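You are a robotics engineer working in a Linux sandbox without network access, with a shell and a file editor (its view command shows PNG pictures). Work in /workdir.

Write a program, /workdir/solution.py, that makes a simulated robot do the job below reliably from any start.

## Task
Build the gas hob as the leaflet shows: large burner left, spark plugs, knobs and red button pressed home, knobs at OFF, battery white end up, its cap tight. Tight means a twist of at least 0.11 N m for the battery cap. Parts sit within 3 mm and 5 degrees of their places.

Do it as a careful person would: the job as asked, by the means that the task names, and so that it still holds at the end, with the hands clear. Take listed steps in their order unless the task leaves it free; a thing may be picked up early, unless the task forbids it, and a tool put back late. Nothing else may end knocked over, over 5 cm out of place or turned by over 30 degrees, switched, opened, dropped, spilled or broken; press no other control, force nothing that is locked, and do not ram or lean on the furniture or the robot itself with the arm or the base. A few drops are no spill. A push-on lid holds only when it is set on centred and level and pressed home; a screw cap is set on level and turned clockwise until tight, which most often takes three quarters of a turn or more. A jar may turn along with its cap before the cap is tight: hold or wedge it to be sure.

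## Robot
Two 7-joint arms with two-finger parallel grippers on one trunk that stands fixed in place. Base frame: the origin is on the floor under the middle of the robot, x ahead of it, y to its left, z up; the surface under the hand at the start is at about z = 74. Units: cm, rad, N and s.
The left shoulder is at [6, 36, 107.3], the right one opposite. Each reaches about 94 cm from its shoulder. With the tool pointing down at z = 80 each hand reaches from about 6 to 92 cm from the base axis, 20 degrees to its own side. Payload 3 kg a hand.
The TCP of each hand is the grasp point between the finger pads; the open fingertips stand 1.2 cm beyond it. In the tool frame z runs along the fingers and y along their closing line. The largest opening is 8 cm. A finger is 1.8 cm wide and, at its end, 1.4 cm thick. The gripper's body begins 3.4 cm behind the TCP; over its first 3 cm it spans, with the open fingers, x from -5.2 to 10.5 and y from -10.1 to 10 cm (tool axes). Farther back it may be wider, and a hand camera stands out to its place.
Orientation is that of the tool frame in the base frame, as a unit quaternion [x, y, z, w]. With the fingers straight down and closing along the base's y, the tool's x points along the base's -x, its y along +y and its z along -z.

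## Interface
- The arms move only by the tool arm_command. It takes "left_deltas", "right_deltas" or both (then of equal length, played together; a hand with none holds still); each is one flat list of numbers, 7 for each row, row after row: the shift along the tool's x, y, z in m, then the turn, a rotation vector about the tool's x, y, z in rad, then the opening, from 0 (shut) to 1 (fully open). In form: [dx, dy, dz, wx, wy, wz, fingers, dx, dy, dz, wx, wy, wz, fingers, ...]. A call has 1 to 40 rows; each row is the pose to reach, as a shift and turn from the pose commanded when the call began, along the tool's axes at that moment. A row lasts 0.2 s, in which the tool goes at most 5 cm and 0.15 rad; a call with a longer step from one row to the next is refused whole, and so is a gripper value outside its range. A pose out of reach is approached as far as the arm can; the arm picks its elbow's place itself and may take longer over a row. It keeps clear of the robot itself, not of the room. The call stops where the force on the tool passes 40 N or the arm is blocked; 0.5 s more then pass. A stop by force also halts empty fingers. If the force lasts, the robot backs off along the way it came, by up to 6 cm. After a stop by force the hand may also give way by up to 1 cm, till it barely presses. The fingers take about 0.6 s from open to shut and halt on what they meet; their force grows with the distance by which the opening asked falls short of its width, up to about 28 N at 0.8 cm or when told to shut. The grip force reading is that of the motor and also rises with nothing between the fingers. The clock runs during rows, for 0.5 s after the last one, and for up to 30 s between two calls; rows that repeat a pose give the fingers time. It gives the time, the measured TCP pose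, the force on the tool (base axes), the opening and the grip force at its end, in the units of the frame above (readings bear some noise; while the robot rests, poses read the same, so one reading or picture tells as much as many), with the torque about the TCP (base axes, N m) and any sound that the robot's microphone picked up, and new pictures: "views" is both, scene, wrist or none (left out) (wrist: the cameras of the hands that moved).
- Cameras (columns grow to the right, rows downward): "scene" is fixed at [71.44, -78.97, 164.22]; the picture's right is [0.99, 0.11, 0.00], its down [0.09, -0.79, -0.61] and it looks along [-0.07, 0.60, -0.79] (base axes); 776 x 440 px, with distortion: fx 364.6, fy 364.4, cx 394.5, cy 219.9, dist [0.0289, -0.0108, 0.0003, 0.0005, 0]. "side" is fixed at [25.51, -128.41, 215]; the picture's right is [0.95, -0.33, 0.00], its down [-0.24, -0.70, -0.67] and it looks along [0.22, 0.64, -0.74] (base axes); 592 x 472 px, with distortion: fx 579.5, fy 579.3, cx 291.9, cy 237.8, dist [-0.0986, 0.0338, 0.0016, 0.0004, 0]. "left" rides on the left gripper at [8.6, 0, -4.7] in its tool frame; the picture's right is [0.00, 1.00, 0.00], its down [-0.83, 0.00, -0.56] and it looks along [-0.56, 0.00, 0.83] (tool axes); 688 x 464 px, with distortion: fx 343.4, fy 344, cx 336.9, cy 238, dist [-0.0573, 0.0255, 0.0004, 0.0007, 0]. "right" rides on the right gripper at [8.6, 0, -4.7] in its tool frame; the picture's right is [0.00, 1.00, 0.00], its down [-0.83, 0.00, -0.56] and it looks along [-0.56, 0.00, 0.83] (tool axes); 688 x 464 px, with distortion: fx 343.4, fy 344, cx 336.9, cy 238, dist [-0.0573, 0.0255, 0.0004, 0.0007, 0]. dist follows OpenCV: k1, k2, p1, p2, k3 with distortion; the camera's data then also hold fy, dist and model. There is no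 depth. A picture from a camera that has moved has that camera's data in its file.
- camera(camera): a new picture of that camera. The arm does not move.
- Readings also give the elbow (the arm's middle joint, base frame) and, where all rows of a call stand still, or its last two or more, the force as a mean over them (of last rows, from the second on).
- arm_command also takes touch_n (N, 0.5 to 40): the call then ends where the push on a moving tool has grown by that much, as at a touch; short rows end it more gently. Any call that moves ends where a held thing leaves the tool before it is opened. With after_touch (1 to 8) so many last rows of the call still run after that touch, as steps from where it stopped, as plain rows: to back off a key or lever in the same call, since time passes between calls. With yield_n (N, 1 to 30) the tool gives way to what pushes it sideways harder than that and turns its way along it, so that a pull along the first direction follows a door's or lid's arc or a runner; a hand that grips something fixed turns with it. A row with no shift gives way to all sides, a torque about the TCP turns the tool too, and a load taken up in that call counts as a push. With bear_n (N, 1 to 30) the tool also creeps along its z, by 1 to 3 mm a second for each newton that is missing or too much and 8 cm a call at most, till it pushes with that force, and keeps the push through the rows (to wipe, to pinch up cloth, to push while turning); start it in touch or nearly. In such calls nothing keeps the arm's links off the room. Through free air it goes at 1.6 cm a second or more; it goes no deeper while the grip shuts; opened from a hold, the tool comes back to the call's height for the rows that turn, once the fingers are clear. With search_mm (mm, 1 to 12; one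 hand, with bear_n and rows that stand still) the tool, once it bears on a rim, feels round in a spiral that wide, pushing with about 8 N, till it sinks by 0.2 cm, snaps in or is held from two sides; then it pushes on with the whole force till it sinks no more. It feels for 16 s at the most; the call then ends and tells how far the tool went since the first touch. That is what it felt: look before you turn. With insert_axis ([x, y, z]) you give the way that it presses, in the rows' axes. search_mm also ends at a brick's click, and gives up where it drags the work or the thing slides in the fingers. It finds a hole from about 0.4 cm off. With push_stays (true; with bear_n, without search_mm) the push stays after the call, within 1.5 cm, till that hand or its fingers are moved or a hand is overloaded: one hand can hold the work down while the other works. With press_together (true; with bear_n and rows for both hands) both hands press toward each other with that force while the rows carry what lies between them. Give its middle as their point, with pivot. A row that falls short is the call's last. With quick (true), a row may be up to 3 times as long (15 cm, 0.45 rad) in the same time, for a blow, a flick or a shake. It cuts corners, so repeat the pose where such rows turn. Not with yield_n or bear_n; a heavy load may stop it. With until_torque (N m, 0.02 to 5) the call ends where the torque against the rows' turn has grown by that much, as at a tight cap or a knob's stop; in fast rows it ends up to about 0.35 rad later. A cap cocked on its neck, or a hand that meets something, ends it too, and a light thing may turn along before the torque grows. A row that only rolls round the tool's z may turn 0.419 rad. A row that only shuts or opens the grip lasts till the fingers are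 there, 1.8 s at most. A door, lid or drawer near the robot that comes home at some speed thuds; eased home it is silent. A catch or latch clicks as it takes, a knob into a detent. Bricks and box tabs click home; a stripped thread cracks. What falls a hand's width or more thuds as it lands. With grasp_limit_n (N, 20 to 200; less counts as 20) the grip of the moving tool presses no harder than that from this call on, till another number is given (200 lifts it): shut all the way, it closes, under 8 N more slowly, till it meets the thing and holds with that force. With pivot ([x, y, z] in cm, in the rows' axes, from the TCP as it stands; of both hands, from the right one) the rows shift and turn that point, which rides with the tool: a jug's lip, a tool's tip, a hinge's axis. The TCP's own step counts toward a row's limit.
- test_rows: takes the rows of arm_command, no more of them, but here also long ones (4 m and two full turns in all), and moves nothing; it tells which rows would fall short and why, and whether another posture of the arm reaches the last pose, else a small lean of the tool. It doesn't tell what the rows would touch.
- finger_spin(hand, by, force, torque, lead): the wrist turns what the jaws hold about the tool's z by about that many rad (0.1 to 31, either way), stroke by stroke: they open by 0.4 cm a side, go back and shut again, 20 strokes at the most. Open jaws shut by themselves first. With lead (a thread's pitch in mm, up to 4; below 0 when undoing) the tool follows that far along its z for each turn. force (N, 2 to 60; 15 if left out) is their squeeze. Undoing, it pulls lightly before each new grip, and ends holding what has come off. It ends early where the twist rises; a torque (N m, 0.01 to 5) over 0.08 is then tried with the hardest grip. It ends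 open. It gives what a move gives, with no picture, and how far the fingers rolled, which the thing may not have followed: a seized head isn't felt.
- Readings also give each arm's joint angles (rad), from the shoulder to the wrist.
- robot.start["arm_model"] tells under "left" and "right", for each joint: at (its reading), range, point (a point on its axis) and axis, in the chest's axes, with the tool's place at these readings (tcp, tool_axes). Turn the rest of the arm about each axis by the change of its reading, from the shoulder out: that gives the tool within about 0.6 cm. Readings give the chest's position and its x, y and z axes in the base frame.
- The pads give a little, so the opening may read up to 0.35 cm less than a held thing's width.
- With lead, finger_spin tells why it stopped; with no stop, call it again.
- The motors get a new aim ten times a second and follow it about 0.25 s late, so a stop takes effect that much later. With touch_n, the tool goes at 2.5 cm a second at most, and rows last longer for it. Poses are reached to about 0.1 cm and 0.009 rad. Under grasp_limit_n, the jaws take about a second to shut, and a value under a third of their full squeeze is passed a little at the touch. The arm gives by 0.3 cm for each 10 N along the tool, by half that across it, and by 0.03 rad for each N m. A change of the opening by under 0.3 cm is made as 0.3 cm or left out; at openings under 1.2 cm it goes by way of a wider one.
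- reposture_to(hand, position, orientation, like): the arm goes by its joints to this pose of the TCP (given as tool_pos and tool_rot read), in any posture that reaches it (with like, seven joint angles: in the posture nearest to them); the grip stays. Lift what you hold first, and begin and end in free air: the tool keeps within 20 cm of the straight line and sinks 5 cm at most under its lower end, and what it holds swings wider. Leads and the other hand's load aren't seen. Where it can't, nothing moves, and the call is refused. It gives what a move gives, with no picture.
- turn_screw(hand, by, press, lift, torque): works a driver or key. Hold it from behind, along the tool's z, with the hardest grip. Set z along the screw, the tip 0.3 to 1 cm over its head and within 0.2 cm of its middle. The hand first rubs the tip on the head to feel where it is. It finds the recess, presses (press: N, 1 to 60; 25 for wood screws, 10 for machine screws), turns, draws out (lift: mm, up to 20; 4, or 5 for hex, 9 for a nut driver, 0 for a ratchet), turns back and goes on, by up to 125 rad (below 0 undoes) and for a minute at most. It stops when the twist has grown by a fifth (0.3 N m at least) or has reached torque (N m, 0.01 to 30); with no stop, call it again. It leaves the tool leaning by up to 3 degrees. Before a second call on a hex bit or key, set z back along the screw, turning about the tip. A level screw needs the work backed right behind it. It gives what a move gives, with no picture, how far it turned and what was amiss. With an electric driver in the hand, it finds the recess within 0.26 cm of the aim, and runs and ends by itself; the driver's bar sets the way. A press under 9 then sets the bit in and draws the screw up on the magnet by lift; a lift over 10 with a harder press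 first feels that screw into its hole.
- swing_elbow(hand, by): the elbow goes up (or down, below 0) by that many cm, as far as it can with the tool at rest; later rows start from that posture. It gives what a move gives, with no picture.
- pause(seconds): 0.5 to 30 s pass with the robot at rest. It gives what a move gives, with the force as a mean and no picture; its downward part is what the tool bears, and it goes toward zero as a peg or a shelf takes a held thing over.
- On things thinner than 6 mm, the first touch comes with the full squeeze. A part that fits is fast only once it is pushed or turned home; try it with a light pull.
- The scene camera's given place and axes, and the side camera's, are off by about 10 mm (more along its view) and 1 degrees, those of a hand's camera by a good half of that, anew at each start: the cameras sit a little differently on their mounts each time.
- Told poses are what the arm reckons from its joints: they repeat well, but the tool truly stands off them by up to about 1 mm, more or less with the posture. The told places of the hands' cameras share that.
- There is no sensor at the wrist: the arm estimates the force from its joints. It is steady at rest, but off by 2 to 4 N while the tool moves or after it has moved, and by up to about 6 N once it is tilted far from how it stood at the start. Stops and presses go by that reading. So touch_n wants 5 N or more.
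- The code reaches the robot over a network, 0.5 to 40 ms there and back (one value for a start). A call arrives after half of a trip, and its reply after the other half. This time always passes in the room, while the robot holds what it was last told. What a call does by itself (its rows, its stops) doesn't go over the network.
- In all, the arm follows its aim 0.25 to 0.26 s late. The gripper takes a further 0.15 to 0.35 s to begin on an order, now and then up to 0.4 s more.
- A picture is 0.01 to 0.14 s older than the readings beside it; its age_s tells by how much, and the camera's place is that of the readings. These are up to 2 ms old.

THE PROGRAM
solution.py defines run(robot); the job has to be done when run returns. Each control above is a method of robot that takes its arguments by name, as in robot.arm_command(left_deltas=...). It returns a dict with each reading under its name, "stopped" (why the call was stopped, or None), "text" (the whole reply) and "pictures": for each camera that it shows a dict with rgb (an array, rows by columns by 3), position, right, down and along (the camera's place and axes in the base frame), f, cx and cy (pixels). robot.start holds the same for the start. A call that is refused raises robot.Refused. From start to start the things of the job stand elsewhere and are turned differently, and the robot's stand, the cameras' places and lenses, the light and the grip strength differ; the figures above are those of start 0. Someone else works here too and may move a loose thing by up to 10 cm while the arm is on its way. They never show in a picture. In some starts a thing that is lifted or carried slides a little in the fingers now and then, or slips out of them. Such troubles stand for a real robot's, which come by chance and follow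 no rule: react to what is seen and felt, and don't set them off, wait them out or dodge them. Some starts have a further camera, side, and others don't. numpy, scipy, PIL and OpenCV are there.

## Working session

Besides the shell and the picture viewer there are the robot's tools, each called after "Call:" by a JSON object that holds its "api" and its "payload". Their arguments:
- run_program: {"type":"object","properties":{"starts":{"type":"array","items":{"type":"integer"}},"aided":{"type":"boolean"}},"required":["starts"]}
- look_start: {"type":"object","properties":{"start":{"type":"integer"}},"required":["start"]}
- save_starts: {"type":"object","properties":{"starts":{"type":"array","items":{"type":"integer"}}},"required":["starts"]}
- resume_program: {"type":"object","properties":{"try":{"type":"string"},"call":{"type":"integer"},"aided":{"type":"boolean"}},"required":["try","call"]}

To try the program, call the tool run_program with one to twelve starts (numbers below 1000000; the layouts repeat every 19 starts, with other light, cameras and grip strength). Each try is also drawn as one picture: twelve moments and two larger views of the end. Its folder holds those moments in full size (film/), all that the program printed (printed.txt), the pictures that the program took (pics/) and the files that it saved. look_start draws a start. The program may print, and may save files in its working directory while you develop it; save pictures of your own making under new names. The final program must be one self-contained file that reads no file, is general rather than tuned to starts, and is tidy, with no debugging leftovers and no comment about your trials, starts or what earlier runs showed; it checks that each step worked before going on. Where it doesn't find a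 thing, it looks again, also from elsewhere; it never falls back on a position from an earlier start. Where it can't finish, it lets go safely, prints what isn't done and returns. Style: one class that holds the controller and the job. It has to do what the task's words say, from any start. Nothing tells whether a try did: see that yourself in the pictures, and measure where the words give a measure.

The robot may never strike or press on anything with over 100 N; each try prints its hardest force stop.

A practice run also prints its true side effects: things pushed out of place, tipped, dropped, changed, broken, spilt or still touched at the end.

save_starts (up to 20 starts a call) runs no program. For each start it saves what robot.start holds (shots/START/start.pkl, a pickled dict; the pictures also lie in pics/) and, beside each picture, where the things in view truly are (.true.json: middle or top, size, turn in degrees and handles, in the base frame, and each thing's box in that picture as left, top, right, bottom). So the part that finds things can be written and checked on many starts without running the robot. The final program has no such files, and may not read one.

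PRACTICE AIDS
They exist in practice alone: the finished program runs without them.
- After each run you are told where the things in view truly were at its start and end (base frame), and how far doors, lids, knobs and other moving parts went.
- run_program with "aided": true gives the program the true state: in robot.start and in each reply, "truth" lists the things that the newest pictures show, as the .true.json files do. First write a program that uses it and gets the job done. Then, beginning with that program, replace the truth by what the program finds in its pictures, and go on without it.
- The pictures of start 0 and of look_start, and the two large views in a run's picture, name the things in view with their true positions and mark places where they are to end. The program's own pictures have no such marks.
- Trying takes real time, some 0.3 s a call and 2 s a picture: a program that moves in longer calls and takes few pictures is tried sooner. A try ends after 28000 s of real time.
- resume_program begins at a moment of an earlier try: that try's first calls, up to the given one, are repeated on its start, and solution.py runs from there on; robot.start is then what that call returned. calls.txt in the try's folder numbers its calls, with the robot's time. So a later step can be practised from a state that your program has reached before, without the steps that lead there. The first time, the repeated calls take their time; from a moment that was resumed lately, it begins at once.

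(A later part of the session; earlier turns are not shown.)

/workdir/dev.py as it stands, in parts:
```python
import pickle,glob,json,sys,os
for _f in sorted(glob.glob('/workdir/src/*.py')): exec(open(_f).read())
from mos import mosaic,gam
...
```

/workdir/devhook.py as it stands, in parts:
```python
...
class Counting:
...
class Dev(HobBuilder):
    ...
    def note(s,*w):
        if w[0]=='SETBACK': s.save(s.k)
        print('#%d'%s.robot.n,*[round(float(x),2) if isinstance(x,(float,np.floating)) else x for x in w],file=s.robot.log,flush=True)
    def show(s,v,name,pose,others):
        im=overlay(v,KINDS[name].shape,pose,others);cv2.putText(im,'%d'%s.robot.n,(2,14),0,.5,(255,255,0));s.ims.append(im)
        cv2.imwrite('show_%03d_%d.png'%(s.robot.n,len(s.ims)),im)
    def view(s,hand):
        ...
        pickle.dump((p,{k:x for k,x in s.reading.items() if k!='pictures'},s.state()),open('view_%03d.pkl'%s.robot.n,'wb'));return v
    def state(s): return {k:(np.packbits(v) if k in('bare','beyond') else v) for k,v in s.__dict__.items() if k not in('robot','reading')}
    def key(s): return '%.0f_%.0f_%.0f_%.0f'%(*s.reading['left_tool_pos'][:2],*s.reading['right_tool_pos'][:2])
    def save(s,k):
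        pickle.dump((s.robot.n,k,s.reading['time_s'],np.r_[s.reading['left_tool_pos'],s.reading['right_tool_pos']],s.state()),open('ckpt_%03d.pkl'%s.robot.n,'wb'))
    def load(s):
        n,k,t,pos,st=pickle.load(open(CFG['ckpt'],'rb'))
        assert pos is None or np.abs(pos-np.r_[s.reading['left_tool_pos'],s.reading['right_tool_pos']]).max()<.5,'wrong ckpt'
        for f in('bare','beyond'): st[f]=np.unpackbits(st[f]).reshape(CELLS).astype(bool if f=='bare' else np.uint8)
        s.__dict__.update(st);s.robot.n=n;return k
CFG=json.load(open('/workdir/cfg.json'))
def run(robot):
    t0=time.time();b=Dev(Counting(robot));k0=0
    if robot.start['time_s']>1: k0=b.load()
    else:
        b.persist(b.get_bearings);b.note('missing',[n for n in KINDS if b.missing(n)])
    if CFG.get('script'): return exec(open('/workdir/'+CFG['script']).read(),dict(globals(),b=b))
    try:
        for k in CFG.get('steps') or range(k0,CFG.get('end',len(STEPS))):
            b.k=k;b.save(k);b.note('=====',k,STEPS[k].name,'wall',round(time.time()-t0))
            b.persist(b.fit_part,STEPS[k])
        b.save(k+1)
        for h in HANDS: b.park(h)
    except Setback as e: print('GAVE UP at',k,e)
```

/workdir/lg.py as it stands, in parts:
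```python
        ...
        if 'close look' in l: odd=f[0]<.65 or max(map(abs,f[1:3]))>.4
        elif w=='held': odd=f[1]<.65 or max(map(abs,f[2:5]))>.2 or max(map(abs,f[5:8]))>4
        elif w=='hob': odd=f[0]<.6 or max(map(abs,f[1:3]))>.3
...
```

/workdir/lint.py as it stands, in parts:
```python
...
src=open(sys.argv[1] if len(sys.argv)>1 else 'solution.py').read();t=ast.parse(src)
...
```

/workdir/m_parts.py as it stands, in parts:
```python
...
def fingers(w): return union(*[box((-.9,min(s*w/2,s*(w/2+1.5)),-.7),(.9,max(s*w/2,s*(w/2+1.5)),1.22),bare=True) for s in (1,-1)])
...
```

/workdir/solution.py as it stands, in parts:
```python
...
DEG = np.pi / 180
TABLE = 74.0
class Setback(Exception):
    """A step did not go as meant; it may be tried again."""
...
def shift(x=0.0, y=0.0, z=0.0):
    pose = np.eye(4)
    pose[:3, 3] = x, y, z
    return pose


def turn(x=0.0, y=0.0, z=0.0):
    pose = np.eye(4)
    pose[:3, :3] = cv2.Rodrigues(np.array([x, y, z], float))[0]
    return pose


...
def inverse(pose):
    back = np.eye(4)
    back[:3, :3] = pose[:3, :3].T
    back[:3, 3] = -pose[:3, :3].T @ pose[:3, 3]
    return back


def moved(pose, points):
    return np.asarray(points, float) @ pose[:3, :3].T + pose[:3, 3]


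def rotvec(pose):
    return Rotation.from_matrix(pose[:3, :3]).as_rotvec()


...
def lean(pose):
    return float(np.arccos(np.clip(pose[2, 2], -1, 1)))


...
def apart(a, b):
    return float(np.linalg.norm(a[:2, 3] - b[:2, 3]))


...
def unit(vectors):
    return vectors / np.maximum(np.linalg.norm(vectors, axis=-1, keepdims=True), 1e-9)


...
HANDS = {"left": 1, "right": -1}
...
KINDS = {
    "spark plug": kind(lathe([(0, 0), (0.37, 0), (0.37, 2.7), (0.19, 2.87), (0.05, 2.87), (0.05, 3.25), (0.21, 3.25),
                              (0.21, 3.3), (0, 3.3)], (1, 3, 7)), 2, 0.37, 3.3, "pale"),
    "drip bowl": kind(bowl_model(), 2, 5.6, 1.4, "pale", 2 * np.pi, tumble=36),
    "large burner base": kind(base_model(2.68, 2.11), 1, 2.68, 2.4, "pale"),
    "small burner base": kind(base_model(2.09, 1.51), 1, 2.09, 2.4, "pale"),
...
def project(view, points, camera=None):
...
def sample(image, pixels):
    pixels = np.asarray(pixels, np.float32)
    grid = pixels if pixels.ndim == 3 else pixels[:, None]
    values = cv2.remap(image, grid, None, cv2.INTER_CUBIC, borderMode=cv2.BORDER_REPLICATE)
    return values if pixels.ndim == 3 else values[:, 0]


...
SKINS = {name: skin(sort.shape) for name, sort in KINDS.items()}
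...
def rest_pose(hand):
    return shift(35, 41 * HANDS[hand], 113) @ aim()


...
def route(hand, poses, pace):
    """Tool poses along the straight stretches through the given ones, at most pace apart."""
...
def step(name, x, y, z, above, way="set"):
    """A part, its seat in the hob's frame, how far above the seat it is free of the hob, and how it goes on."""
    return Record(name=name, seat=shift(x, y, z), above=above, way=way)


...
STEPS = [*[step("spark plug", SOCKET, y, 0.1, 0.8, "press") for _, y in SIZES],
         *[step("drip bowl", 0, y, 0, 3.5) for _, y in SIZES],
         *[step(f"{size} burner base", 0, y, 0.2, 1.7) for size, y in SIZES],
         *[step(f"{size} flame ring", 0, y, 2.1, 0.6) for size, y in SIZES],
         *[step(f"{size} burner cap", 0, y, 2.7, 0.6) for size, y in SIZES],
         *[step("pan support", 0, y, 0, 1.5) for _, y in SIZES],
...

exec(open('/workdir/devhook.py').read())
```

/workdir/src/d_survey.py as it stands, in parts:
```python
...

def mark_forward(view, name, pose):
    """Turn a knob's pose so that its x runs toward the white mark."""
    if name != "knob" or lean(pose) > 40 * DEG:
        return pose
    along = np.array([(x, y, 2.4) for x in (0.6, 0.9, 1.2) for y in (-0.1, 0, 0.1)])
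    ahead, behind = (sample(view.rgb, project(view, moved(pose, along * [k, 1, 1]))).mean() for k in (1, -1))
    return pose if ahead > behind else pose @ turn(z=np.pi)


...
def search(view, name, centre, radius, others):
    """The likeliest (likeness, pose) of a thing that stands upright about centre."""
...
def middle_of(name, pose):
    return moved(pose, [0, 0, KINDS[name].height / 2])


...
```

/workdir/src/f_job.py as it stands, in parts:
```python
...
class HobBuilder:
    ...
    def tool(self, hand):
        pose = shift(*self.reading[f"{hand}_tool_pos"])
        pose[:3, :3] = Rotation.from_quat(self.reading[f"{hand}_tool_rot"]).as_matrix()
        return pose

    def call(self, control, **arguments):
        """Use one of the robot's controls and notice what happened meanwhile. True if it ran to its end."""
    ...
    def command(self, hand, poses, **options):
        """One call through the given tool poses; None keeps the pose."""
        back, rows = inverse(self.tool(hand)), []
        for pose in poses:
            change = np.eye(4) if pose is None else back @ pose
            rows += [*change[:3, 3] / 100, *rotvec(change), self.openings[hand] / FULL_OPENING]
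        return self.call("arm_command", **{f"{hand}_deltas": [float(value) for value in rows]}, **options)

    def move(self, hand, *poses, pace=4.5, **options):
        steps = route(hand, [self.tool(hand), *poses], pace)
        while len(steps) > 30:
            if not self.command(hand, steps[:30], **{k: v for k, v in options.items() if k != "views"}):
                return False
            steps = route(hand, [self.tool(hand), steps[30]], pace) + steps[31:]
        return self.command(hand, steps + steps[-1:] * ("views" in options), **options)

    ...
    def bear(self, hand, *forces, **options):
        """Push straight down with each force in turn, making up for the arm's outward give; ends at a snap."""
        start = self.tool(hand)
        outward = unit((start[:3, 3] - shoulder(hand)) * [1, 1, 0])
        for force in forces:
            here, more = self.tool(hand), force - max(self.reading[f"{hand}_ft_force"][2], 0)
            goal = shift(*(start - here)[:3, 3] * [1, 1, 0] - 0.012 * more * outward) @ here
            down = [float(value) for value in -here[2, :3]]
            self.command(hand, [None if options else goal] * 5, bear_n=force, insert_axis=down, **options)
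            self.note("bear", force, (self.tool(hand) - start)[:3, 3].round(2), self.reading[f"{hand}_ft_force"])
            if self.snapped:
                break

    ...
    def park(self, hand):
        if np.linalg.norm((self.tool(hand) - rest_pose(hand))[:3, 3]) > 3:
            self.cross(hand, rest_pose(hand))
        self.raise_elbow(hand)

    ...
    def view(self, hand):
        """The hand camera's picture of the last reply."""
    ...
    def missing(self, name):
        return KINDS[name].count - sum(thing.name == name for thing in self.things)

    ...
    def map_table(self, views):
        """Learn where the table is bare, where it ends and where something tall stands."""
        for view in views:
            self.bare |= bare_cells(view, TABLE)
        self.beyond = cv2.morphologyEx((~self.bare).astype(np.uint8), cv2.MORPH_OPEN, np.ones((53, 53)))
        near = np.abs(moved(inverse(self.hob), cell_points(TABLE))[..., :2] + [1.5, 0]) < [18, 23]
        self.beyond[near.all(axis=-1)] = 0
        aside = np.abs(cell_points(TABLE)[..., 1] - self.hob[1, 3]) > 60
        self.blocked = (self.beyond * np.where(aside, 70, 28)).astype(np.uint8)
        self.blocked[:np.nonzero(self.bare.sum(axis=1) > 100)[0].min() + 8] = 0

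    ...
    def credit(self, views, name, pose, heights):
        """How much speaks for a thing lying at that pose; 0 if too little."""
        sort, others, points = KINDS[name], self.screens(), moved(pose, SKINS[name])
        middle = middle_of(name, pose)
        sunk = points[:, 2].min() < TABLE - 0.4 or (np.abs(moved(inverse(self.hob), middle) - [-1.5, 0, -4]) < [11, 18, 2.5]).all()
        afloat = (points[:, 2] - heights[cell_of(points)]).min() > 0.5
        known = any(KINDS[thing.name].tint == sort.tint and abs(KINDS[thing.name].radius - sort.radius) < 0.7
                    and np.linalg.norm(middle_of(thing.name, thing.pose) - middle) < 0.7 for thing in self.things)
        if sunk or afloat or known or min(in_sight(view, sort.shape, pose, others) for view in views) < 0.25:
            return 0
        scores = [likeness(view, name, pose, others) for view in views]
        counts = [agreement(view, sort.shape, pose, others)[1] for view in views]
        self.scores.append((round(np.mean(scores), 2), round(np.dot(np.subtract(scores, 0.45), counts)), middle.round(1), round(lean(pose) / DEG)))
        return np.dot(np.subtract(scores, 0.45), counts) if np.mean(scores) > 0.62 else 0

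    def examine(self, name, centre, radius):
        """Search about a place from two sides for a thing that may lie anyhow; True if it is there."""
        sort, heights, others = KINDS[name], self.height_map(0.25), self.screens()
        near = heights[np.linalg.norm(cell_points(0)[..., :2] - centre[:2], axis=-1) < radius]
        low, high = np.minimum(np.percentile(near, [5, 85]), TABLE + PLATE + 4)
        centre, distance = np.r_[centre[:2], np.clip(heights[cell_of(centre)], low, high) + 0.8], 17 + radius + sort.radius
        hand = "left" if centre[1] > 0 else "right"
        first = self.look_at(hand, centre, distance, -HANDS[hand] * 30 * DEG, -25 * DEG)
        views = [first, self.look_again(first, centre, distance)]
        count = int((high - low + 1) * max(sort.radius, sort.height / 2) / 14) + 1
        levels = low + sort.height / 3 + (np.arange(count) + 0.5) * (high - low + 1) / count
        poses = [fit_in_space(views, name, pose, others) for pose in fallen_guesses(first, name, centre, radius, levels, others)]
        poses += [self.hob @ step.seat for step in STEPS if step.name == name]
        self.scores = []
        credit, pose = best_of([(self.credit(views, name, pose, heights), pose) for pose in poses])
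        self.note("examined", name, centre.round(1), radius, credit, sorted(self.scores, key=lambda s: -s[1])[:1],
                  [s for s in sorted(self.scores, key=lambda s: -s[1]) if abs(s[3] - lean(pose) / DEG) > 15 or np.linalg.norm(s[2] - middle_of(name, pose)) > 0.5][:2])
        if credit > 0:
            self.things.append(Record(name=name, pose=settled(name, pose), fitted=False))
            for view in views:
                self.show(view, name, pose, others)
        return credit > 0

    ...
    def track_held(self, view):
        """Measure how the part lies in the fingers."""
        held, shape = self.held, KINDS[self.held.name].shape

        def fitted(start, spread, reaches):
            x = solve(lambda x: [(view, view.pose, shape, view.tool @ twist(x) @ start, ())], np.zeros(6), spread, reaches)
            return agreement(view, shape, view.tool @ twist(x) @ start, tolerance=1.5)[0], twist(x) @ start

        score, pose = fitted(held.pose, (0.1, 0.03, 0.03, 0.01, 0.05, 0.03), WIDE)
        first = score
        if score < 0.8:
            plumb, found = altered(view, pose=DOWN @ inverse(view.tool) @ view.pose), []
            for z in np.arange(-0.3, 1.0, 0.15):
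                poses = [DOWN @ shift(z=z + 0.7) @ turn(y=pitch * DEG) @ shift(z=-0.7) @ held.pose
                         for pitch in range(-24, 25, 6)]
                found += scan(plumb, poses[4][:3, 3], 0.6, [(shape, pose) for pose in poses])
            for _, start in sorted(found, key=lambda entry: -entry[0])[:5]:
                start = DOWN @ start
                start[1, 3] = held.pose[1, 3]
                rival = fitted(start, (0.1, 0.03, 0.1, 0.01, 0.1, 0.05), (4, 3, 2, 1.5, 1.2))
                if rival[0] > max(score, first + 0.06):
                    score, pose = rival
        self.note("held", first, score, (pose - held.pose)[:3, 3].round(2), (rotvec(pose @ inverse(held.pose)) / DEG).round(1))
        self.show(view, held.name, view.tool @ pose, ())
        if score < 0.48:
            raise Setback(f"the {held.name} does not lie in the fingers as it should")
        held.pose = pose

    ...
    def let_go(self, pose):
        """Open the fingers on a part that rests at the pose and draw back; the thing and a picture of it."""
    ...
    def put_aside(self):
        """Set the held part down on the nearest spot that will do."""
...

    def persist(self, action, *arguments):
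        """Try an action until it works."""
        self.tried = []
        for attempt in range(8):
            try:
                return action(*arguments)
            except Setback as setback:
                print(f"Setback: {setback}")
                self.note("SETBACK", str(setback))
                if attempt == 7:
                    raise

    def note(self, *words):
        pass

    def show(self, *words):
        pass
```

View /workdir/v/a.png

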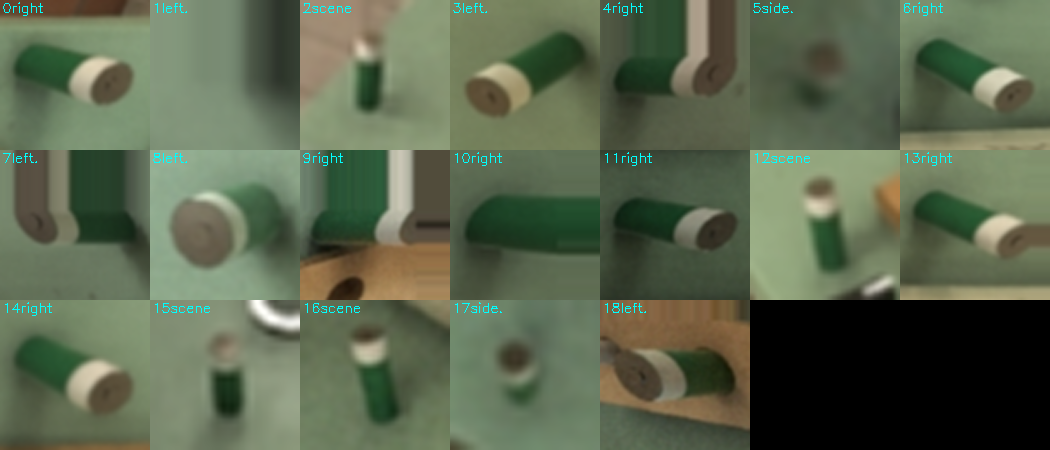

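```bash
cd /workdir && cat ed.py && cat > /tmp/e1.py <<'E'
import sys;sys.path.insert(0,'/workdir')
import re
def sub(f,a,b,n=1):
    p='/workdir/src/'+f;s=open(p).read();assert s.count(a)>=1,(f,a);assert n!=1 or s.count(a)==1,('many',f,a);open(p,'w').write(s.replace(a,b))
sub('d_survey.py','''def mark_forward(view, name, pose):
    """Turn a knob's pose so that its x runs toward the white mark."""
    if name != "knob" or lean(pose) > 40 * DEG:
        return pose
    along = np.array([(x, y, 2.4) for x in (0.6, 0.9, 1.2) for y in (-0.1, 0, 0.1)])
    ahead, behind = (sample(view.rgb, project(view, moved(pose, along * [k, 1, 1]))).mean() for k in (1, -1))
    return pose if ahead > behind else pose @ turn(z=np.pi)
''','''def white_way_round(view, name, pose):
    """Turn a knob's or the battery's pose about if its white mark shows at the other end."""
    def whiteness(pose):
        if name == "knob":
            spots = [(x, y, 2.4) for x in (0.6, 0.9, 1.2) for y in (-0.1, 0, 0.1)]
        else:
            facing = 0.72 * unit(moved(inverse(pose), view.pose[:3, 3])[:2])
            spots = [(*facing, z) for z in (3.9, 4.2, 4.5)]
        return sample(view.rgb, project(view, moved(pose, spots)))[:, 0].mean()

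    if name == "knob" and lean(pose) < 40 * DEG:
        return max(pose, pose @ turn(z=np.pi), key=whiteness)
    if name == "battery" and lean(pose) > 40 * DEG:
        return max(pose, pose @ shift(z=4.81) @ turn(y=np.pi), key=whiteness)
    return pose
''')
sub('d_survey.py','mark_forward(','white_way_round(',0)
sub('f_job.py','''    def persist(self, action, *arguments):
        """Try an action until it works."""
        self.tried = []
        for attempt in range(8):
            try:
                return action(*arguments)
            except Setback as setback:
                print(f"Setback: {setback}")
                self.note("SETBACK", str(setback))
                if attempt == 7:
                    raise

    def note(self, *words):
        pass

    def show(self, *words):
        pass
''','''    def persist(self, action, *arguments, attempts=10):
        """Try an action until it works; False if it never does."""
        self.tried = []
        for _ in range(attempts):
            try:
                action(*arguments)
                return True
            except (Setback, ValueError, IndexError, cv2.error) as setback:
                print(f"Setback: {setback}")
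                self.note("SETBACK", str(setback), setback)
        return False

    def withdraw(self):
        """Leave both hands empty and clear of the work."""
        if self.held:
            self.put_aside()
        for hand in sorted(HANDS, key=lambda hand: -apart(self.tool(hand), rest_pose(hand))):
            self.park(hand)

    def let_go_here(self):
        """Lower the held part until it touches something, and open the fingers."""
        hand, held = self.held.hand, self.held
        pose = self.tool(hand) @ held.pose
        self.move(hand, shift(z=TABLE - moved(pose, SKINS[held.name])[:, 2].min()) @ self.tool(hand), touch_n=8)
        self.let_go(self.tool(hand) @ held.pose)

    def build(self):
        """Do the leaflet's steps in their order, and tell which of them could not be done."""
        left = list(STEPS)
        if self.persist(self.get_bearings):
            while left and self.persist(self.fit_part, left[0]):
                left.pop(0)
        if self.hob is not None and not self.persist(self.withdraw, attempts=3) and self.held:
            self.persist(self.let_go_here, attempts=1)
            self.persist(self.withdraw, attempts=1)
        print("Not fitted: " + ", ".join(step.name for step in left) if left else "The hob is built.")

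    def note(self, *words):  # DEV
        pass  # DEV
  # DEV
    def show(self, *words):  # DEV
        pass  # DEV


def run(robot):
    HobBuilder(robot).build()
''')
sub('f_job.py','''        first = score
        if score < 0.8:''','''        if score < 0.8:
            bar = score + 0.06''')
sub('f_job.py','max(score, first + 0.06)','max(score, bar)')
sub('f_job.py','self.note("held", first, score,','self.note("held", 0.0, score,')
sub('f_job.py','''        self.scores = []
''','''        self.scores = []  # DEV
''')
sub('f_job.py','''round(lean(pose) / DEG)))
''','''round(lean(pose) / DEG)))  # DEV
''')
sub('f_job.py','''        self.note("examined", name, centre.round(1), radius, credit, sorted(self.scores, key=lambda s: -s[1])[:1],
                  [s for s in sorted(self.scores, key=lambda s: -s[1]) if abs(s[3] - lean(pose) / DEG) > 15 or np.linalg.norm(s[2] - middle_of(name, pose)) > 0.5][:2])
''','''        self.note("examined", name, centre.round(1), radius, credit, *[("|%.2f" % s[0], *s[1:]) for s in sorted(self.scores, key=lambda s: -s[1])[:1] + [s for s in sorted(self.scores, key=lambda s: -s[1]) if abs(s[3] - lean(pose) / DEG) > 15 or np.linalg.norm(s[2] - middle_of(name, pose)) > 0.5][:1]])
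''')
sub('f_job.py','''            for view in views:
                self.show(view, name, pose, others)
''','''            self.show(views[0], name, pose, others)
            self.show(views[1], name, pose, others)
''')
E
python3 /tmp/e1.py && cat > build.py <<'E'
import sys,glob
s=''.join(open(f).read().rstrip('\n')+'\n\n\n' for f in sorted(glob.glob('/workdir/src/*.py'))).rstrip('\n')+'\n'
if len(sys.argv)>1: s+="\n\nexec(open('/workdir/%s').read())\n"%sys.argv[1]
else:
    s=''.join(l for l in s.splitlines(True) if not(l.rstrip().endswith('# DEV') or l.lstrip().startswith(('self.note(','self.show('))))
    s=s.replace('\n\n\n\n','\n\n\n');open('/workdir/final.py','w').write(s)
open('/workdir/solution.py','w').write(s)
E
cat > /tmp/e2.py <<'E'
s=open('/workdir/devhook.py').read()
s=s.replace("""        if w[0]=='SETBACK': s.save(s.k)
""","""        if w[0]=='SETBACK':
            s.save(s.k)
            if not isinstance(w[2],Setback): import traceback;print('CRASH',''.join(traceback.format_exception(w[2])),file=s.robot.log)
            w=w[:2]
""")
s=s.replace("""    def state(s):""","""    drop=False
    def truth(s,name):
        T=s.reading.get('truth') or [];T=T.get('things',[]) if isinstance(T,dict) else T
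        s.note('TRUTH',[(t['centre'],t.get('yaw'),t.get('tilt')) for t in T if name.split()[-1] in t['name'] and (name.split()[0] in t['name'])])
    def examine(s,name,*a):
        r=super().examine(name,*a)
        if r: s.truth(name)
        return r
    def cross(s,hand,goal,**o):
        if not(s.drop and s.held and s.held.hand==hand and apart(goal,s.tool(hand))>6): return super().cross(hand,goal,**o)
        s.drop=False;got=[];rng=np.random.default_rng(int(s.reading['time_s']*10)+CFG.get('seed',0))
        s.move=lambda h,*p,**k:got.extend(p) or True
        super().cross(hand,goal,**o);del s.move
        steps=route(hand,[s.tool(hand),*got],3.5);k=int(rng.integers(2,max(3,len(steps)-3)));h=s.held
        tilt=turn(y=rng.choice([0,0,.14,-.14]));steps=steps[:k]+[steps[k-1]@tilt]+[p@tilt for p in steps[k:k+2]]
        if k>25: s.command(hand,steps[:20]);steps=steps[20:];k-=20
        back,rows=inverse(s.tool(hand)),[]
        for i,p in enumerate(steps):
            c=back@p;rows+=[*c[:3,3]/100,*rotvec(c),(s.openings[hand] if i<k else h.hold.ready)/8]
        s.held=None;s.openings[hand]=h.hold.ready
        s.call('arm_command',**{hand+'_deltas':[float(x) for x in rows]},quick=True)
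        s.leads[h.name]=middle_of(h.name,s.tool(hand)@h.pose);s.note('DROPPED',h.name,s.leads[h.name].round(1))
        raise Setback('test drop')
    def state(s):""")
s=s[:s.index('def run(robot)')]+'''def run(robot):
    t0=time.time();b=Dev(Counting(robot));k0=0
    if robot.start['time_s']>1:
        if isinstance(CFG['ckpt'],list):
            P=np.r_[robot.start['left_tool_pos'],robot.start['right_tool_pos']]
            CFG['ckpt']=min(CFG['ckpt'],key=lambda f:abs(pickle.load(open(f,'rb'))[2]-robot.start['time_s'])+np.abs(pickle.load(open(f,'rb'))[3]-P).sum())
        k0=b.load();b.drop=False
    else:
        b.persist(b.get_bearings);b.note('missing',[n for n in KINDS if b.missing(n)])
    if CFG.get('script'): return exec(open('/workdir/'+CFG['script']).read(),dict(globals(),b=b))
    for k in CFG.get('steps') or range(k0,min(CFG.get('end',len(STEPS)),k0+CFG.get('count',99))):
        b.k=k;b.save(k);b.note('=====',k,STEPS[k].name,'wall',round(time.time()-t0))
        b.drop=k in CFG.get('drops',[]) and (k>k0 or robot.start['time_s']<1 or CFG.get('dropfirst'))
        if not b.persist(b.fit_part,STEPS[k],attempts=CFG.get('attempts',10)):
            print('GAVE UP at',k);b.note('GAVE UP',k)
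            if not CFG.get('drops'): break
    b.save(k+1)
    b.persist(b.withdraw,attempts=2)
'''
open('/workdir/devhook.py','w').write(s)
E
python3 /tmp/e2.py; python3 build.py && python3 lint.py; python3 build.py devhook.py; sed -i "s/elif w=='held': odd=f\[1\]<.65/elif w=='held': odd=f[1]<.65/" lg.py
echo '{"drops":[0,2,4,6,8,10,12,14,16,17,18],"attempts":5}' > cfg.json
```

```text
def sub(s,a,b):
    assert s.count(a)>=1,a
    return s.replace(a,b)
def between(s,a,b,new):
    i=s.index(a);j=s.index(b,i) if b else len(s)
    return s[:i]+new+s[j:]
unused globals {'_', 'run'}
Setback dups set() undefined set() unused set()
HobBuilder dups set() undefined set() unused {'__init__', 'build'}
long [699, 900, 944, 945, 1131, 1311, 1326, 1332, 1409, 1449, 1470, 1494, 1533, 1777]
```

Call:
{"api": "run_program", "payload": {"starts": [29,30], "aided": true}}

```text
start 29: the program ran to its end; ended at 4392 s after 1012 calls; force stops 0; side effects: none; picture: runs/028_start29/film.png
truly, at the start (base frame, cm): gas hob middle [70.0, -10.0, 78.2], turned -87.0 degrees; drip bowl middle [53.5, 17.5, 74.7], turned 158.0 degrees; large burner base middle [62.1, -52.1, 75.2], turned -135.0 degrees; large flame ring middle [61.5, 32.1, 74.5], turned -98.0 degrees; large burner cap middle [67.3, -63.5, 74.6], turned 69.0 degrees; pan support middle [77.4, 17.6, 76.7], turned -92.0 degrees; knob bezel middle [51.3, 6.0, 74.4], turned -107.0 degrees; drip bowl middle [59.4, -38.8, 74.7], turned 169.0 degrees; small burner base middle [77.7, 35.0, 75.2], turned -169.0 degrees; small flame ring middle [48.6, -39.4, 74.5], turned 20.0 degrees; small burner cap middle [59.7, 45.6, 74.6], turned -60.0 degrees; pan support middle [80.3, -42.7, 76.7], turned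 -12.0 degrees; knob bezel middle [48.5, -24.7, 74.4], turned -124.0 degrees; igniter battery middle [46.0, -13.7, 76.5], turned 55.0 degrees; spark plug middle [52.0, -7.6, 76.1], turned -86.0 degrees; hob knob middle [50.6, -0.9, 75.2], turned -126.0 degrees
truly, at the end (base frame, cm): gas hob middle [70.0, -10.0, 78.2], turned -87.0 degrees; drip bowl middle [71.2, -1.1, 80.9], turned -87.0 degrees; large burner base middle [71.2, -1.1, 81.6], turned 166.0 degrees; large flame ring middle [71.2, -1.1, 82.9], turned -25.0 degrees; large burner cap middle [71.2, -1.1, 83.5], turned 94.0 degrees; pan support middle [71.2, -1.1, 82.9], turned -87.0 degrees; knob bezel middle [60.8, -1.6, 80.6], turned -11.0 degrees; drip bowl middle [72.1, -18.6, 80.9], turned -87.0 degrees; small burner base middle [65.2, 35.9, 75.2], turned 9.0 degrees; small flame ring middle [72.3, -18.6, 81.0], turned 18.0 degrees; small burner cap middle [72.1, -18.6, 82.6], turned 93.0 degrees; pan support middle [72.1, -18.7, 82.9], turned 3.0 degrees; knob bezel middle [61.7, -19.2, 80.6], turned -121.0 degrees; igniter battery middle [53.2, -18.8, 74.7], turned 58.0 degrees; spark plug middle [50.5, -3.7, 74.4], turned -53.0 degrees; hob knob middle [60.8, -1.7, 82.3], turned -87.0 degrees
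Setback: test drop
Setback: the bezel was missed
Setback: the spark plug cannot be reached
Setback: the spark plug cannot be reached
Setback: the spark plug cannot be reached
Setback: the spark plug cannot be reached
GAVE UP at 1
Setback: test drop
Setback: test drop
Setback: the small burner base slipped out of the fingers
Setback: the small burner base cannot be reached
Setback: the small burner base cannot be reached
Setback: the small burner base was not found
Setback: the small burner base was not found
GAVE UP at 5
Setback: test drop
Setback: the small flame ring does not sit right
Setback: the small flame ring does not sit right
Setback: test drop
Setback: the small burner cap does not sit right
Setback: test drop
Setback: test drop
Setback: test drop
Setback: the knob was missed
Setback: the knob cannot be reached
Setback: the knob cannot be reached
Setback: the knob is not where it was
Setback: the knob was not found
GAVE UP at 15
Setback: test drop
Setback: the battery cannot be reached
Setback: the battery cannot be reached
Setback: the battery was not found
Setback: the battery was not found
GAVE UP at 16
Setback: test drop
Setback: the battery cap cannot be brought to its seat
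Setback: test drop

start 30: the program ran to its end; ended at 1928 s after 688 calls; force stops 1, the hardest at 40 N; side effects: none; picture: runs/028_start30/film.png
truly, at the start (base frame, cm): gas hob middle [71.1, -0.6, 78.2], turned -89.0 degrees; drip bowl middle [59.9, 30.4, 74.7], turned 13.0 degrees; large burner base middle [82.7, -50.0, 75.2], turned 73.0 degrees; large flame ring middle [72.4, 44.4, 74.5], turned -88.0 degrees; large burner cap middle [72.5, -51.0, 74.6], turned 34.0 degrees; pan support middle [77.8, 27.8, 76.7], turned -76.0 degrees; knob bezel middle [53.9, 11.5, 74.4], turned -78.0 degrees; drip bowl middle [62.5, -29.0, 74.7], turned 35.0 degrees; small burner base middle [50.3, 42.1, 75.2], turned -132.0 degrees; small flame ring middle [63.0, -47.7, 74.5], turned -32.0 degrees; small burner cap middle [61.6, 57.5, 74.6], turned 19.0 degrees; pan support middle [84.1, -32.9, 76.7], turned -32.0 degrees; knob bezel middle [54.0, -17.2, 74.4], turned -89.0 degrees; igniter battery middle [55.5, 2.9, 76.5], turned -15.0 degrees; spark plug middle [50.2, 4.9, 76.1], turned -91.0 degrees; hob knob middle [46.5, 9.8, 75.2], turned 175.0 degrees
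truly, at the end (base frame, cm): gas hob middle [71.1, -0.6, 78.2], turned -89.0 degrees; drip bowl middle [72.7, 8.2, 80.9], turned -90.0 degrees; large burner base middle [72.6, 8.2, 81.6], turned 96.0 degrees; large flame ring middle [72.6, 8.2, 82.9], turned -91.0 degrees; large burner cap middle [72.5, 8.2, 83.5], turned 7.0 degrees; pan support middle [72.7, 8.2, 82.9], turned -89.0 degrees; knob bezel middle [62.2, 8.1, 80.6], turned -158.0 degrees; drip bowl middle [72.7, -9.3, 80.9], turned -89.0 degrees; small burner base middle [72.8, -9.4, 81.6], turned -177.0 degrees; small flame ring middle [72.8, -9.4, 82.9], turned -2.0 degrees; small burner cap middle [72.9, -9.4, 83.5], turned -26.0 degrees; pan support middle [72.7, -9.4, 82.9], turned 1.0 degrees; knob bezel middle [62.4, -9.5, 80.6], turned -119.0 degrees; igniter battery middle [62.2, -0.7, 78.9], turned -52.0 degrees; spark plug middle [64.2, 4.9, 80.6], turned -138.0 degrees; hob knob middle [62.4, -9.5, 82.3], turned -89.0 degrees
Setback: test drop
Setback: the spark plug cannot be reached
Setback: the spark plug is not where it was
Setback: the spark plug cannot be reached
Setback: the spark plug was missed
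Setback: the spark plug cannot be reached
GAVE UP at 1
Setback: test drop
Setback: the drip bowl was missed
Setback: test drop
Setback: test drop
Setback: test drop
Setback: test drop
Setback: test drop
Setback: the bezel has slid too far in the fingers
Setback: the bezel does not go onto its seat
Setback: the bezel does not sit right
Setback: the bezel does not go onto its seat
GAVE UP at 12
Setback: test drop
Setback: test drop
Setback: test drop
Setback: test drop
Setback: the red button does not sit right
Setback: the red button does not lie in the fingers as it should
```

```bash
cd /workdir && grep -v -E "^#[0-9]+ (stock|bear|opened|hob|elbow|stroke|borne) |changed by as much|torque grew" runs/028_start29/log.txt | cut -c1-230 | sed -n '1,/===== 6 /p' | head -120
```

```text
#22 missing []
#22 ===== 0 spark plug wall 100
#22 plan spark plug right 0.81 [52. -8. 78. 34. -0.  0.] [75. -1. 83. 33. -0.  0.]
#24 close look 0.85 [0.   0.01 0.  ] 0.03
#24 close look 0.82 [0.02 0.01 0.  ] 0.0
#27 gripped 0.59 [-0.02  0.04  0.1 ] [0.6, -0.6, -0.5]
#29 DROPPED spark plug [57.9 -5.9 85.1]
#29 SETBACK test drop
#32 examined spark plug [58.3 -8.  74.8] 2 0 ('|0.47', 4, array([60. , -9.8, 80.3]), 96) ('|0.47', 4, array([60. , -9.8, 80.3]), 96)
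#34 examined spark plug [50.3 -3.8 74.8] 2.45 49.43 ('|0.77', 49, array([50.4, -3.8, 74.4]), 94) ('|0.52', 12, array([50.5, -3.7, 74.7]), 111)
#34 TRUTH [([50.5, -3.7, 74.4], -53.0, 90)]
#34 plan spark plug right 0.8 [ 52. -15.  78.  19.  -0.   0.] [75. -1. 83. 33. -0.  0.]
#36 close look 0.86 [-0.07 -0.02  0.  ] 0.06
#36 close look 0.84 [ 0.04 -0.02  0.  ] 0.0
#41 gripped 0.62 [-0.03  0.02  0.  ] [-0.9, -0.6, -0.2]
#43 held 0.0 0.86 [-0.16 -0.05 -0.01] [ 0.8 -1.7  0.1]
#45 lowered [0.06 0.02 0.06] [-1.7, -1.5, 4.2]
   #47 arm_command {'bear_n': 20, 'insert_axis': [-0.014944562750567372, -0.012827049778550936, 0.9998060446097398]} heard: snap
#47 pressed [ 0.05 -0.02 -0.06] [-5.3, -4.1, 20.3]
#51 check 0.92 [-0.   -0.01 -0.02] [-0.2 -0.2 -0. ]
#51 ===== 1 spark plug wall 187
#51 plan knob left 2.97 [ 50.  -1.  76. -36.  20.   0.] [ 54. -20.  76.   0.  20.   0.]
#53 close look 0.93 [0.17 0.13 0.  ] 0.18
#58 gripped 1.23 [ 0.05 -0.   -0.03] [-1.3, 1.2, -0.6]
#61 lowered [ 0.06  0.02 -0.01] [0.0, -0.3, 0.9]
#63 close look 0.92 [0.01 0.   0.  ] 0.53
#63 plan battery right 0.24 [ 46. -14.  79.  30.  -0.   0.] [ 54. -26.  79.  15.  -0.   0.]
#66 close look 0.84 [-0.08  0.04  0.  ] 0.0
#69 gripped 1.28 [ 0.04 -0.    0.08] [-0.6, 0.8, 1.3]
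#72 lowered [ 0.14  0.09 -0.04] [0.9, 0.1, 6.2]
#75 close look 0.84 [0.02 0.07 0.  ] 0.0
#75 plan bezel left 2.7 [ 51.   6.  75. -30.  10.   0.] [ 62.  12.  75. -90.  10.   0.]
#77 close look 0.9 [0.16 0.12 0.  ] 0.0
#81 gripped 0.0 [-0.04  0.01 -0.03] [-1.2, 0.9, -1.3]
#82 SETBACK the bezel was missed
#83 sighted bezel 1.03 [45.1  3.3 74. ]
#85 examined bezel [45.1  3.3 74.8] 2.16 120.24 ('|0.84', 120, array([45.1,  3.3, 74.4]), 1) ('|0.22', -46, array([45.3,  4.9, 76.2]), 90)
#85 TRUTH [([45.0, 3.3, 74.4], -97.0, 0), ([48.5, -24.7, 74.4], -124.0, 0)]
#85 plan bezel right 2.01 [ 45.   3.  75.  51. -10.   0.] [ 62.  12.  75.  90. -10.   0.]
#87 close look 0.87 [-0.12 -0.09  0.  ] 0.0
#91 gripped 3.89 [-0.01  0.02 -0.03] [-1.0, -1.1, 1.9]
#94 lowered [ 0.04 -0.02 -0.02] [-1.0, -0.4, 3.4]
#96 close look 0.94 [-0.01 -0.01  0.  ] 0.0
#96 SETBACK the spark plug cannot be reached
#97 sighted spark plug 0.72 [49.5 -4.6 74. ]
#99 examined spark plug [50.3 -3.8 74.8] 2.5 57.81 ('|0.83', 58, array([50.5, -3.7, 74.3]), 93) ('|0.00', -51, array([52. , -5.1, 74.5]), 91)
#99 TRUTH [([50.5, -3.7, 74.4], -53.0, 90)]
#99 SETBACK the spark plug cannot be reached
#102 examined spark plug [50.3 -3.8 74.8] 2.51 52.63 ('|0.80', 53, array([50.5, -3.7, 74.3]), 90) ('|0.64', 31, array([50.5, -3.7, 74.5]), 110)
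#102 TRUTH [([50.5, -3.7, 74.4], -53.0, 90)]
#102 SETBACK the spark plug cannot be reached
#103 sighted spark plug 0.71 [49.5 -4.6 74. ]
#105 examined spark plug [50.3 -3.8 74.8] 2.53 48.84 ('|0.77', 49, array([50.5, -3.7, 74.4]), 92) ('|0.56', 17, array([50.1, -4. , 74.6]), 108)
#105 TRUTH [([50.5, -3.7, 74.4], -53.0, 90)]
#105 SETBACK the spark plug cannot be reached
#105 GAVE UP 1
#105 ===== 2 drip bowl wall 374
#108 examined spark plug [50.3 -3.8 74.8] 2.46 59.55 ('|0.81', 60, array([50.5, -3.7, 74.3]), 94) ('|0.34', -17, array([50.2, -4.2, 74.9]), 104)
#108 TRUTH [([50.5, -3.7, 74.4], -53.0, 90)]
#108 plan drip bowl right 0.82 [ 59. -39.  76. -71.  -0.   0.] [71. -1. 82. 33. -0.  0.]
#109 close look 0.96 [-0.01 -0.01  0.  ] 0.02
#113 gripped 7.15 [ 0.05 -0.05 -0.04] [0.3, 0.0, 1.4]
#115 DROPPED drip bowl [ 67.9 -11.9  85.8]
#115 SETBACK test drop
#118 examined drip bowl [ 58.5 -10.5  74.8] 19.59 277.34 ('|0.81', 277, array([ 65.5, -16.8,  82. ]), 13) ('|0.50', 34, array([ 65.7, -16.8,  81.2]), 12)
#118 TRUTH [([53.5, 17.5, 74.7], 158.0, 0), ([65.6, -16.8, 82.1], -134.0, 13)]
#118 plan drip bowl left 1.15 [ 53.  17.  76. -82.  -0.   0.] [71. -1. 82. 33. -0.  0.]
#120 close look 0.98 [0.15 0.12 0.  ] 0.07
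#125 gripped 7.15 [ 0.   -0.1  -0.04] [-0.8, -1.0, -2.8]
#127 held 0.0 0.97 [ 0.01 -0.01  0.07] [-0.1 -0.1  0.2]
#131 lowered [ 0.02 -0.07  1.55] [-1.8, 0.8, -3.1]
#135 check 0.94 [ 0.04  0.05 -0.01] [ 0.  -0.   0.1]
#135 ===== 3 drip bowl wall 558
#135 plan drip bowl right 1.6 [ 66. -17.  83. -15. -10.  -8.] [ 72. -19.  82.  33.  -0.   0.]
#137 close look 0.87 [0.04 0.03 0.  ] 0.29
#140 gripped 7.15 [-0.    0.01  0.02] [-1.0, -0.4, 1.1]
#142 held 0.0 0.92 [ 0.03 -0.   -0.06] [-0.3 -0.   0.7]
#144 lowered [-0.04 -0.04  1.61] [-0.1, 0.5, -2.1]
#147 check 0.83 [ 0.05  0.09 -0.02] [ 0.  -0.1  0.4]
#147 ===== 4 large burner base wall 593
#147 plan large burner base right 1.98 [ 62. -52.  76. -15.  -0.   0.] [71. -1. 82. 33. -0.  0.]
#148 close look 0.88 [ 0.   -0.01  0.  ] 0.0
#153 gripped 5.17 [-0.04  0.   -0.04] [-0.4, -0.9, 1.2]
   #155 arm_command {'quick': True} heard: thud
#155 DROPPED large burner base [ 66.2 -29.8  86.2]
#155 SETBACK test drop
#156 sighted large burner base 0.96 [ 67.1 -37.9  74. ]
#158 examined large burner base [ 67.4 -38.2  74.8] 2.55 202.69 ('|0.89', 203, array([ 67.1, -37.9,  75.2]), 1) ('|0.52', 29, array([ 67.1, -37.9,  75.7]), 179)
#158 TRUTH [([67.2, -37.9, 75.2], -120.0, 0)]
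#158 plan large burner base right 2.89 [ 67. -38.  76. 107.  -0.   0.] [71. -1. 82. 33. -0.  0.]
#159 close look 0.9 [-0.   -0.01  0.  ] 0.0
#163 gripped 5.32 [ 0.02  0.04 -0.05] [-1.2, -0.1, 0.8]
#165 held 0.0 0.89 [ 0.08 -0.   -0.01] [-0.1  0.1 -0. ]
#167 lowered [-0.01 -0.08  0.13] [-1.8, -1.2, 1.7]
#172 check 0.92 [ 0.02 -0.01  0.09] [0.2 0.2 0. ]
#172 ===== 5 small burner base wall 673
#172 plan small burner base left 6.41 [ 78.  35.  76.  90. -30.   0.] [  72.  -19.   83. -192.  -30.    0.]
#174 close look 0.93 [ 0.02 -0.03  0.  ] 0.0
#177 gripped 4.09 [ 0.03 -0.03 -0.02] [-0.7, 1.8, -2.4]
   #179 arm_command {} heard: thud | stopped in row 7 (left hand): the held thing left the tool; the commanded pose is now the measured one
#179 SETBACK the small burner base slipped out of the fingers
#180 sighted bezel 0.73 [64.5 36.4 74. ]
#182 examined small burner base [64.4 35.7 74.8] 2.31 0 ('|0.57', 48, array([64.6, 35.6, 75.4]), 168) ('|0.48', 14, array([64.6, 36. , 75.1]), 174)
#184 examined small burner base [74.4 30.5 74.8] 7 0 ('|0.07', -118, array([80.1, 24. , 75.9]), 84) ('|0.04', -132, array([80. , 24.3, 76.8]), 95)
#185 sighted bezel 0.7 [64.2 35.6 74. ]
#190 examined small burner base [65.3 36.8 74.8] 2.63 0 ('|0.62', 65, array([64.4, 35.6, 75.9]), 161) ('|0.47', 6, array([65.1, 35.8, 75.3]), 160)
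#190 sighted small burner base 0.61 [65.1 36.4 74. ]
#190 sighted bezel 0.77 [64.6 36.3 74. ]
#196 examined small burner base [ 58.6 -23.3  74.8] 4.25 0 ('|0.43', -5, array([ 61.4, -19.2,  79.4]), 173) ('|0.43', -5, array([ 61.4, -19.2,  79.4]), 173)
#198 examined small burner base [ 65.4 -22.2  81. ] 8 0 ('|0.54', 13, array([ 61.4, -19.3,  79.2]), 9) ('|0.54', 13, array([ 61.4, -19.3,  79.2]), 9)
#200 examined small burner base [ 64.7 -10.2  81. ] 8 0 ('|0.41', -8, array([68.1, -4.2, 79.8]), 103) ('|0.41', -8, array([68.1, -4.2, 79.8]), 103)
#203 examined small burner base [64.1  1.7 81. ] 8 0 ('|0.39', -12, array([69. , -3.3, 80.2]), 93) ('|0.39', -12, array([69. , -3.3, 80.2]), 93)
#206 examined small burner base [ 76.4 -21.6  81.8] 8 35.58 ('|0.70', 36, array([ 78.9, -22.5,  79.3]), 66) ('|0.38', -14, array([ 72. , -18.4,  79.9]), 158)
#206 TRUTH [([64.4, 35.5, 75.7], 5.0, 155)]
#206 SETBACK the small burner base cannot be reached
#209 examined small burner base [ 57.6 -24.4  74.8] 5.14 0 ('|0.44', -2, array([ 61.6, -19.2,  79.3]), 166) ('|0.44', -2, array([ 61.6, -19.2,  79.3]), 166)
#213 examined small burner base [86.9  8.7 74.8] 3.05 0 ('|0.00', -107, array([84.7, 11.3, 76.4]), 131) ('|0.00', -107, array([84.7, 11.3, 76.4]), 131)
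#216 examined small burner base [ 78.9 -22.5  81. ] 7 0 ('|0.42', -4, array([ 72.4, -18.6,  79.5]), 99) ('|0.42', -4, array([ 72.4, -18.6,  79.5]), 99)
#219 examined small burner base [ 55.2 -10.4  74.8] 8.21 0 ('|0.31', -35, array([ 58.8, -17.9,  76.6]), 122) ('|0.31', -35, array([ 58.8, -17.9,  76.6]), 122)
#229 examined small burner base [65.4 36.7 74.8] 2.64 0 ('|0.58', 51, array([64.4, 35.6, 75.9]), 162) ('|0.47', 8, array([64.9, 35.8, 75.2]), 166)
```

```bash
cd /workdir && cat > lg2.py <<'E'
import sys,re,glob
d=glob.glob('/workdir/runs/%s*'%sys.argv[1])[0];a,b=(int(sys.argv[2]),int(sys.argv[3])) if len(sys.argv)>3 else (0,99999)
keep=sys.argv[4] if len(sys.argv)>4 else r'=====|DROPPED|SETBACK|TRUTH|GAVE|CRASH|plan |examined|thud|left the tool|snap'
for l in open(d+'/log.txt'):
    m=re.match(r'\s*#(\d+)',l)
    if m and not a<=int(m[1])<=b or 'test drop' in l: continue
    if not m or re.search(keep,l):
        l=re.sub(r"'insert_axis': \[[^]]*\]|array|; the commanded pose.*|[\[\]()',]|arm_command",'',l.rstrip());l=re.sub(r'(\d)\.(?=\s|$)',r'\1',re.sub(r'\s+',' ',l))
        if 'examined' in l and re.search(r' 0 \|',l): l=l[:l.index('|')+26]
        print(l[:170])
E
python3 lg2.py 028_start29 300 2000 '=====|DROPPED|SETBACK|TRUTH|GAVE|CRASH|plan |left the tool|gripped' | awk '/===== (7|8|9|10|11|13) /{s=1} /===== (6|12|14|15|16|17|18) /{s=0} !s' | head -120
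```

```text
#305 SETBACK the small burner base was not found
#343 SETBACK the small burner base was not found
#343 GAVE UP 5
#343 ===== 6 large flame ring wall 1990
#343 plan large flame ring left 0.58 62 32 75 0 -0 0 71 -1 84 -27 -0 0
#349 gripped 5.52 0 -0.01 0 -3.8 0.1 -0.8
#351 DROPPED large flame ring 68.2 8.9 85.7
#354 TRUTH 67.4 14.6 74.5 -113.0 0
#354 plan large flame ring left 2.14 67 15 75 -115 10 0 71 -1 84 -27 10 0
#358 gripped 5.48 -0.02 -0.01 0.05 -1.2 -0.5 0.5
#469 ===== 12 bezel wall 2420
#469 plan bezel right 0.81 48 -25 75 15 10 -0 61 -2 82 18 10 0
#475 gripped 3.98 0.01 0.03 -0.01 -0.1 1.3 0.7
#477 DROPPED bezel 57.9 -7.3 87.5
#480 TRUTH 62.2 12.1 74.4 -58.0 0 55.5 -12.4 75.3 -133.0 27
#480 plan bezel left 1.91 62 12 76 -60 20 0 61 -2 82 -12 20 0
#486 gripped 3.89 0 0.05 -0.02 -3.2 0.1 -2.1
#511 ===== 14 knob wall 2551
#511 plan knob right 0.34 49 -32 76 7 -0 0 61 -2 83 3 -0 0
#516 gripped 1.25 -0.03 0.01 0.05 0.0 0.2 1.4
#518 DROPPED knob 58.3 -7.7 88.3
#546 TRUTH 60.8 -1.6 80.6 -11.0 0 61.7 -19.2 80.6 -121.0 0 54.0 -19.9 75.2 -90.0 0
#546 plan knob right 1.41 54 -20 76 0 10 0 61 -2 83 3 10 0
#552 gripped 1.23 0.02 -0.03 0.03 -0.2 1.8 2.3
#563 ===== 15 knob wall 2925
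#563 plan knob right 13.89 78 -23 83 -43 -0 0 76 -39 76 -120 -51 0
#570 gripped 0.0 0.05 -0.05 -0.03 1.0 2.6 1.6
#571 SETBACK the knob was missed
#594 TRUTH 60.8 -1.6 80.6 -11.0 0 61.7 -19.2 80.6 -121.0 0 60.8 -1.7 82.3 -87.0 0
#594 SETBACK the knob cannot be reached
#624 TRUTH 60.8 -1.6 80.6 -11.0 0 61.7 -19.2 80.6 -121.0 0 60.8 -1.7 82.3 -87.0 0
#624 SETBACK the knob cannot be reached
#631 TRUTH 60.8 -1.6 80.6 -11.0 0 61.7 -19.2 80.6 -121.0 0 60.8 -1.7 82.3 -87.0 0
#631 plan knob right 15.75 57 -15 77 0 20 0 57 -39 76 -60 -47 -0
#632 SETBACK the knob is not where it was
#679 SETBACK the knob was not found
#679 GAVE UP 15
#679 ===== 16 battery wall 4296
#679 plan battery right 0.82 54 -26 79 15 -0 0 61 -10 82 3 -0 0
#684 gripped 1.28 0.01 -0 0.06 -0.6 0.1 3.5
#686 DROPPED battery 56.1 -20.7 85.1
#691 TRUTH 53.2 -18.8 74.7 58.0 90
#691 SETBACK the battery cannot be reached
#694 TRUTH 53.2 -18.8 74.7 58.0 90
#694 SETBACK the battery cannot be reached
#733 SETBACK the battery was not found
#775 SETBACK the battery was not found
#775 GAVE UP 16
#775 ===== 17 battery cap wall 5027
#775 plan battery cap right 0.79 51 -54 76 -15 -0 0 61 -10 83 18 -0 0
#782 gripped 2.9 0 -0.01 -0.06 0.5 0.2 3.0
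#784 DROPPED battery cap 53.2 -37.4 83.4
#787 TRUTH 
#787 plan battery cap right 14.76 54 -41 76 63 20 0 66 -43 76 -90 -52 0
#791 gripped 2.95 -0.01 0.02 -0.01 0.7 0.4 2.2
#799 TRUTH 
#799 plan battery cap right 11.21 66 -39 76 94 20 -0 78 -43 76 -120 -51 -0
#803 gripped 2.93 -0 0.04 -0.07 -0.7 -0.1 3.4
#813 TRUTH 
#813 plan battery cap right 10.7 80 -39 76 53 20 0 68 -41 76 -90 -50 0
#818 gripped 2.9 -0.03 -0.04 0.01 1.2 2.1 3.0
#827 TRUTH 
#827 plan battery cap right 11.15 68 -36 76 93 20 -0 66 -49 76 -90 -52 -0
#832 gripped 2.9 -0.02 0.02 0.03 0.0 1.5 3.1
#842 TRUTH 
#842 plan battery cap right 11.23 66 -44 76 90 20 -0 78 -45 76 -120 -51 -0
#847 gripped 2.9 -0.04 0.05 0.02 0.6 1.2 2.6
#857 TRUTH 
#857 plan battery cap right 15.13 80 -42 76 -3 20 -0 68 -45 76 -90 -46 -0
#861 gripped 2.88 0.01 -0.01 0.02 0.5 1.3 2.1
#867 SETBACK the battery cap cannot be brought to its seat
#870 TRUTH 
#870 plan battery cap right 14.52 68 -42 76 41 20 -0 80 -45 76 -120 -52 0
#876 gripped 2.9 0.02 0.02 -0.02 0.8 1.8 1.9
#885 TRUTH 
#885 plan battery cap right 11.12 82 -41 76 68 20 0 70 -41 76 -90 -49 0
#891 gripped 2.9 0.01 -0.01 -0.03 0.5 0.8 2.1
#901 TRUTH 
#901 plan battery cap right 7.45 71 -40 76 89 -28 -0 69 -52 76 -0 26 -0
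#907 gripped 2.93 0.05 0.04 0 0.1 -1.0 1.1
#916 TRUTH 
#916 plan battery cap right 0.83 69 -52 76 -8 -0 0 61 -10 83 18 -0 0
#923 gripped 2.88 -0.02 0.06 0.01 0.1 0.7 3.0
#984 ===== 18 red button wall 5639
#984 plan red button left 0.31 51 31 75 0 -0 0 61 -10 83 -42 -0 0
#992 gripped 1.98 -0.01 0.01 0 -1.3 -2.6 0.5
#994 DROPPED red button 51.8 24.2 84.7
#997 TRUTH 
#997 plan red button left 0.31 52 32 75 -6 -0 0 61 -10 83 -42 -0 0
#1002 gripped 2.0 -0.02 0.04 0.02 -3.3 -1.3 0.3
```

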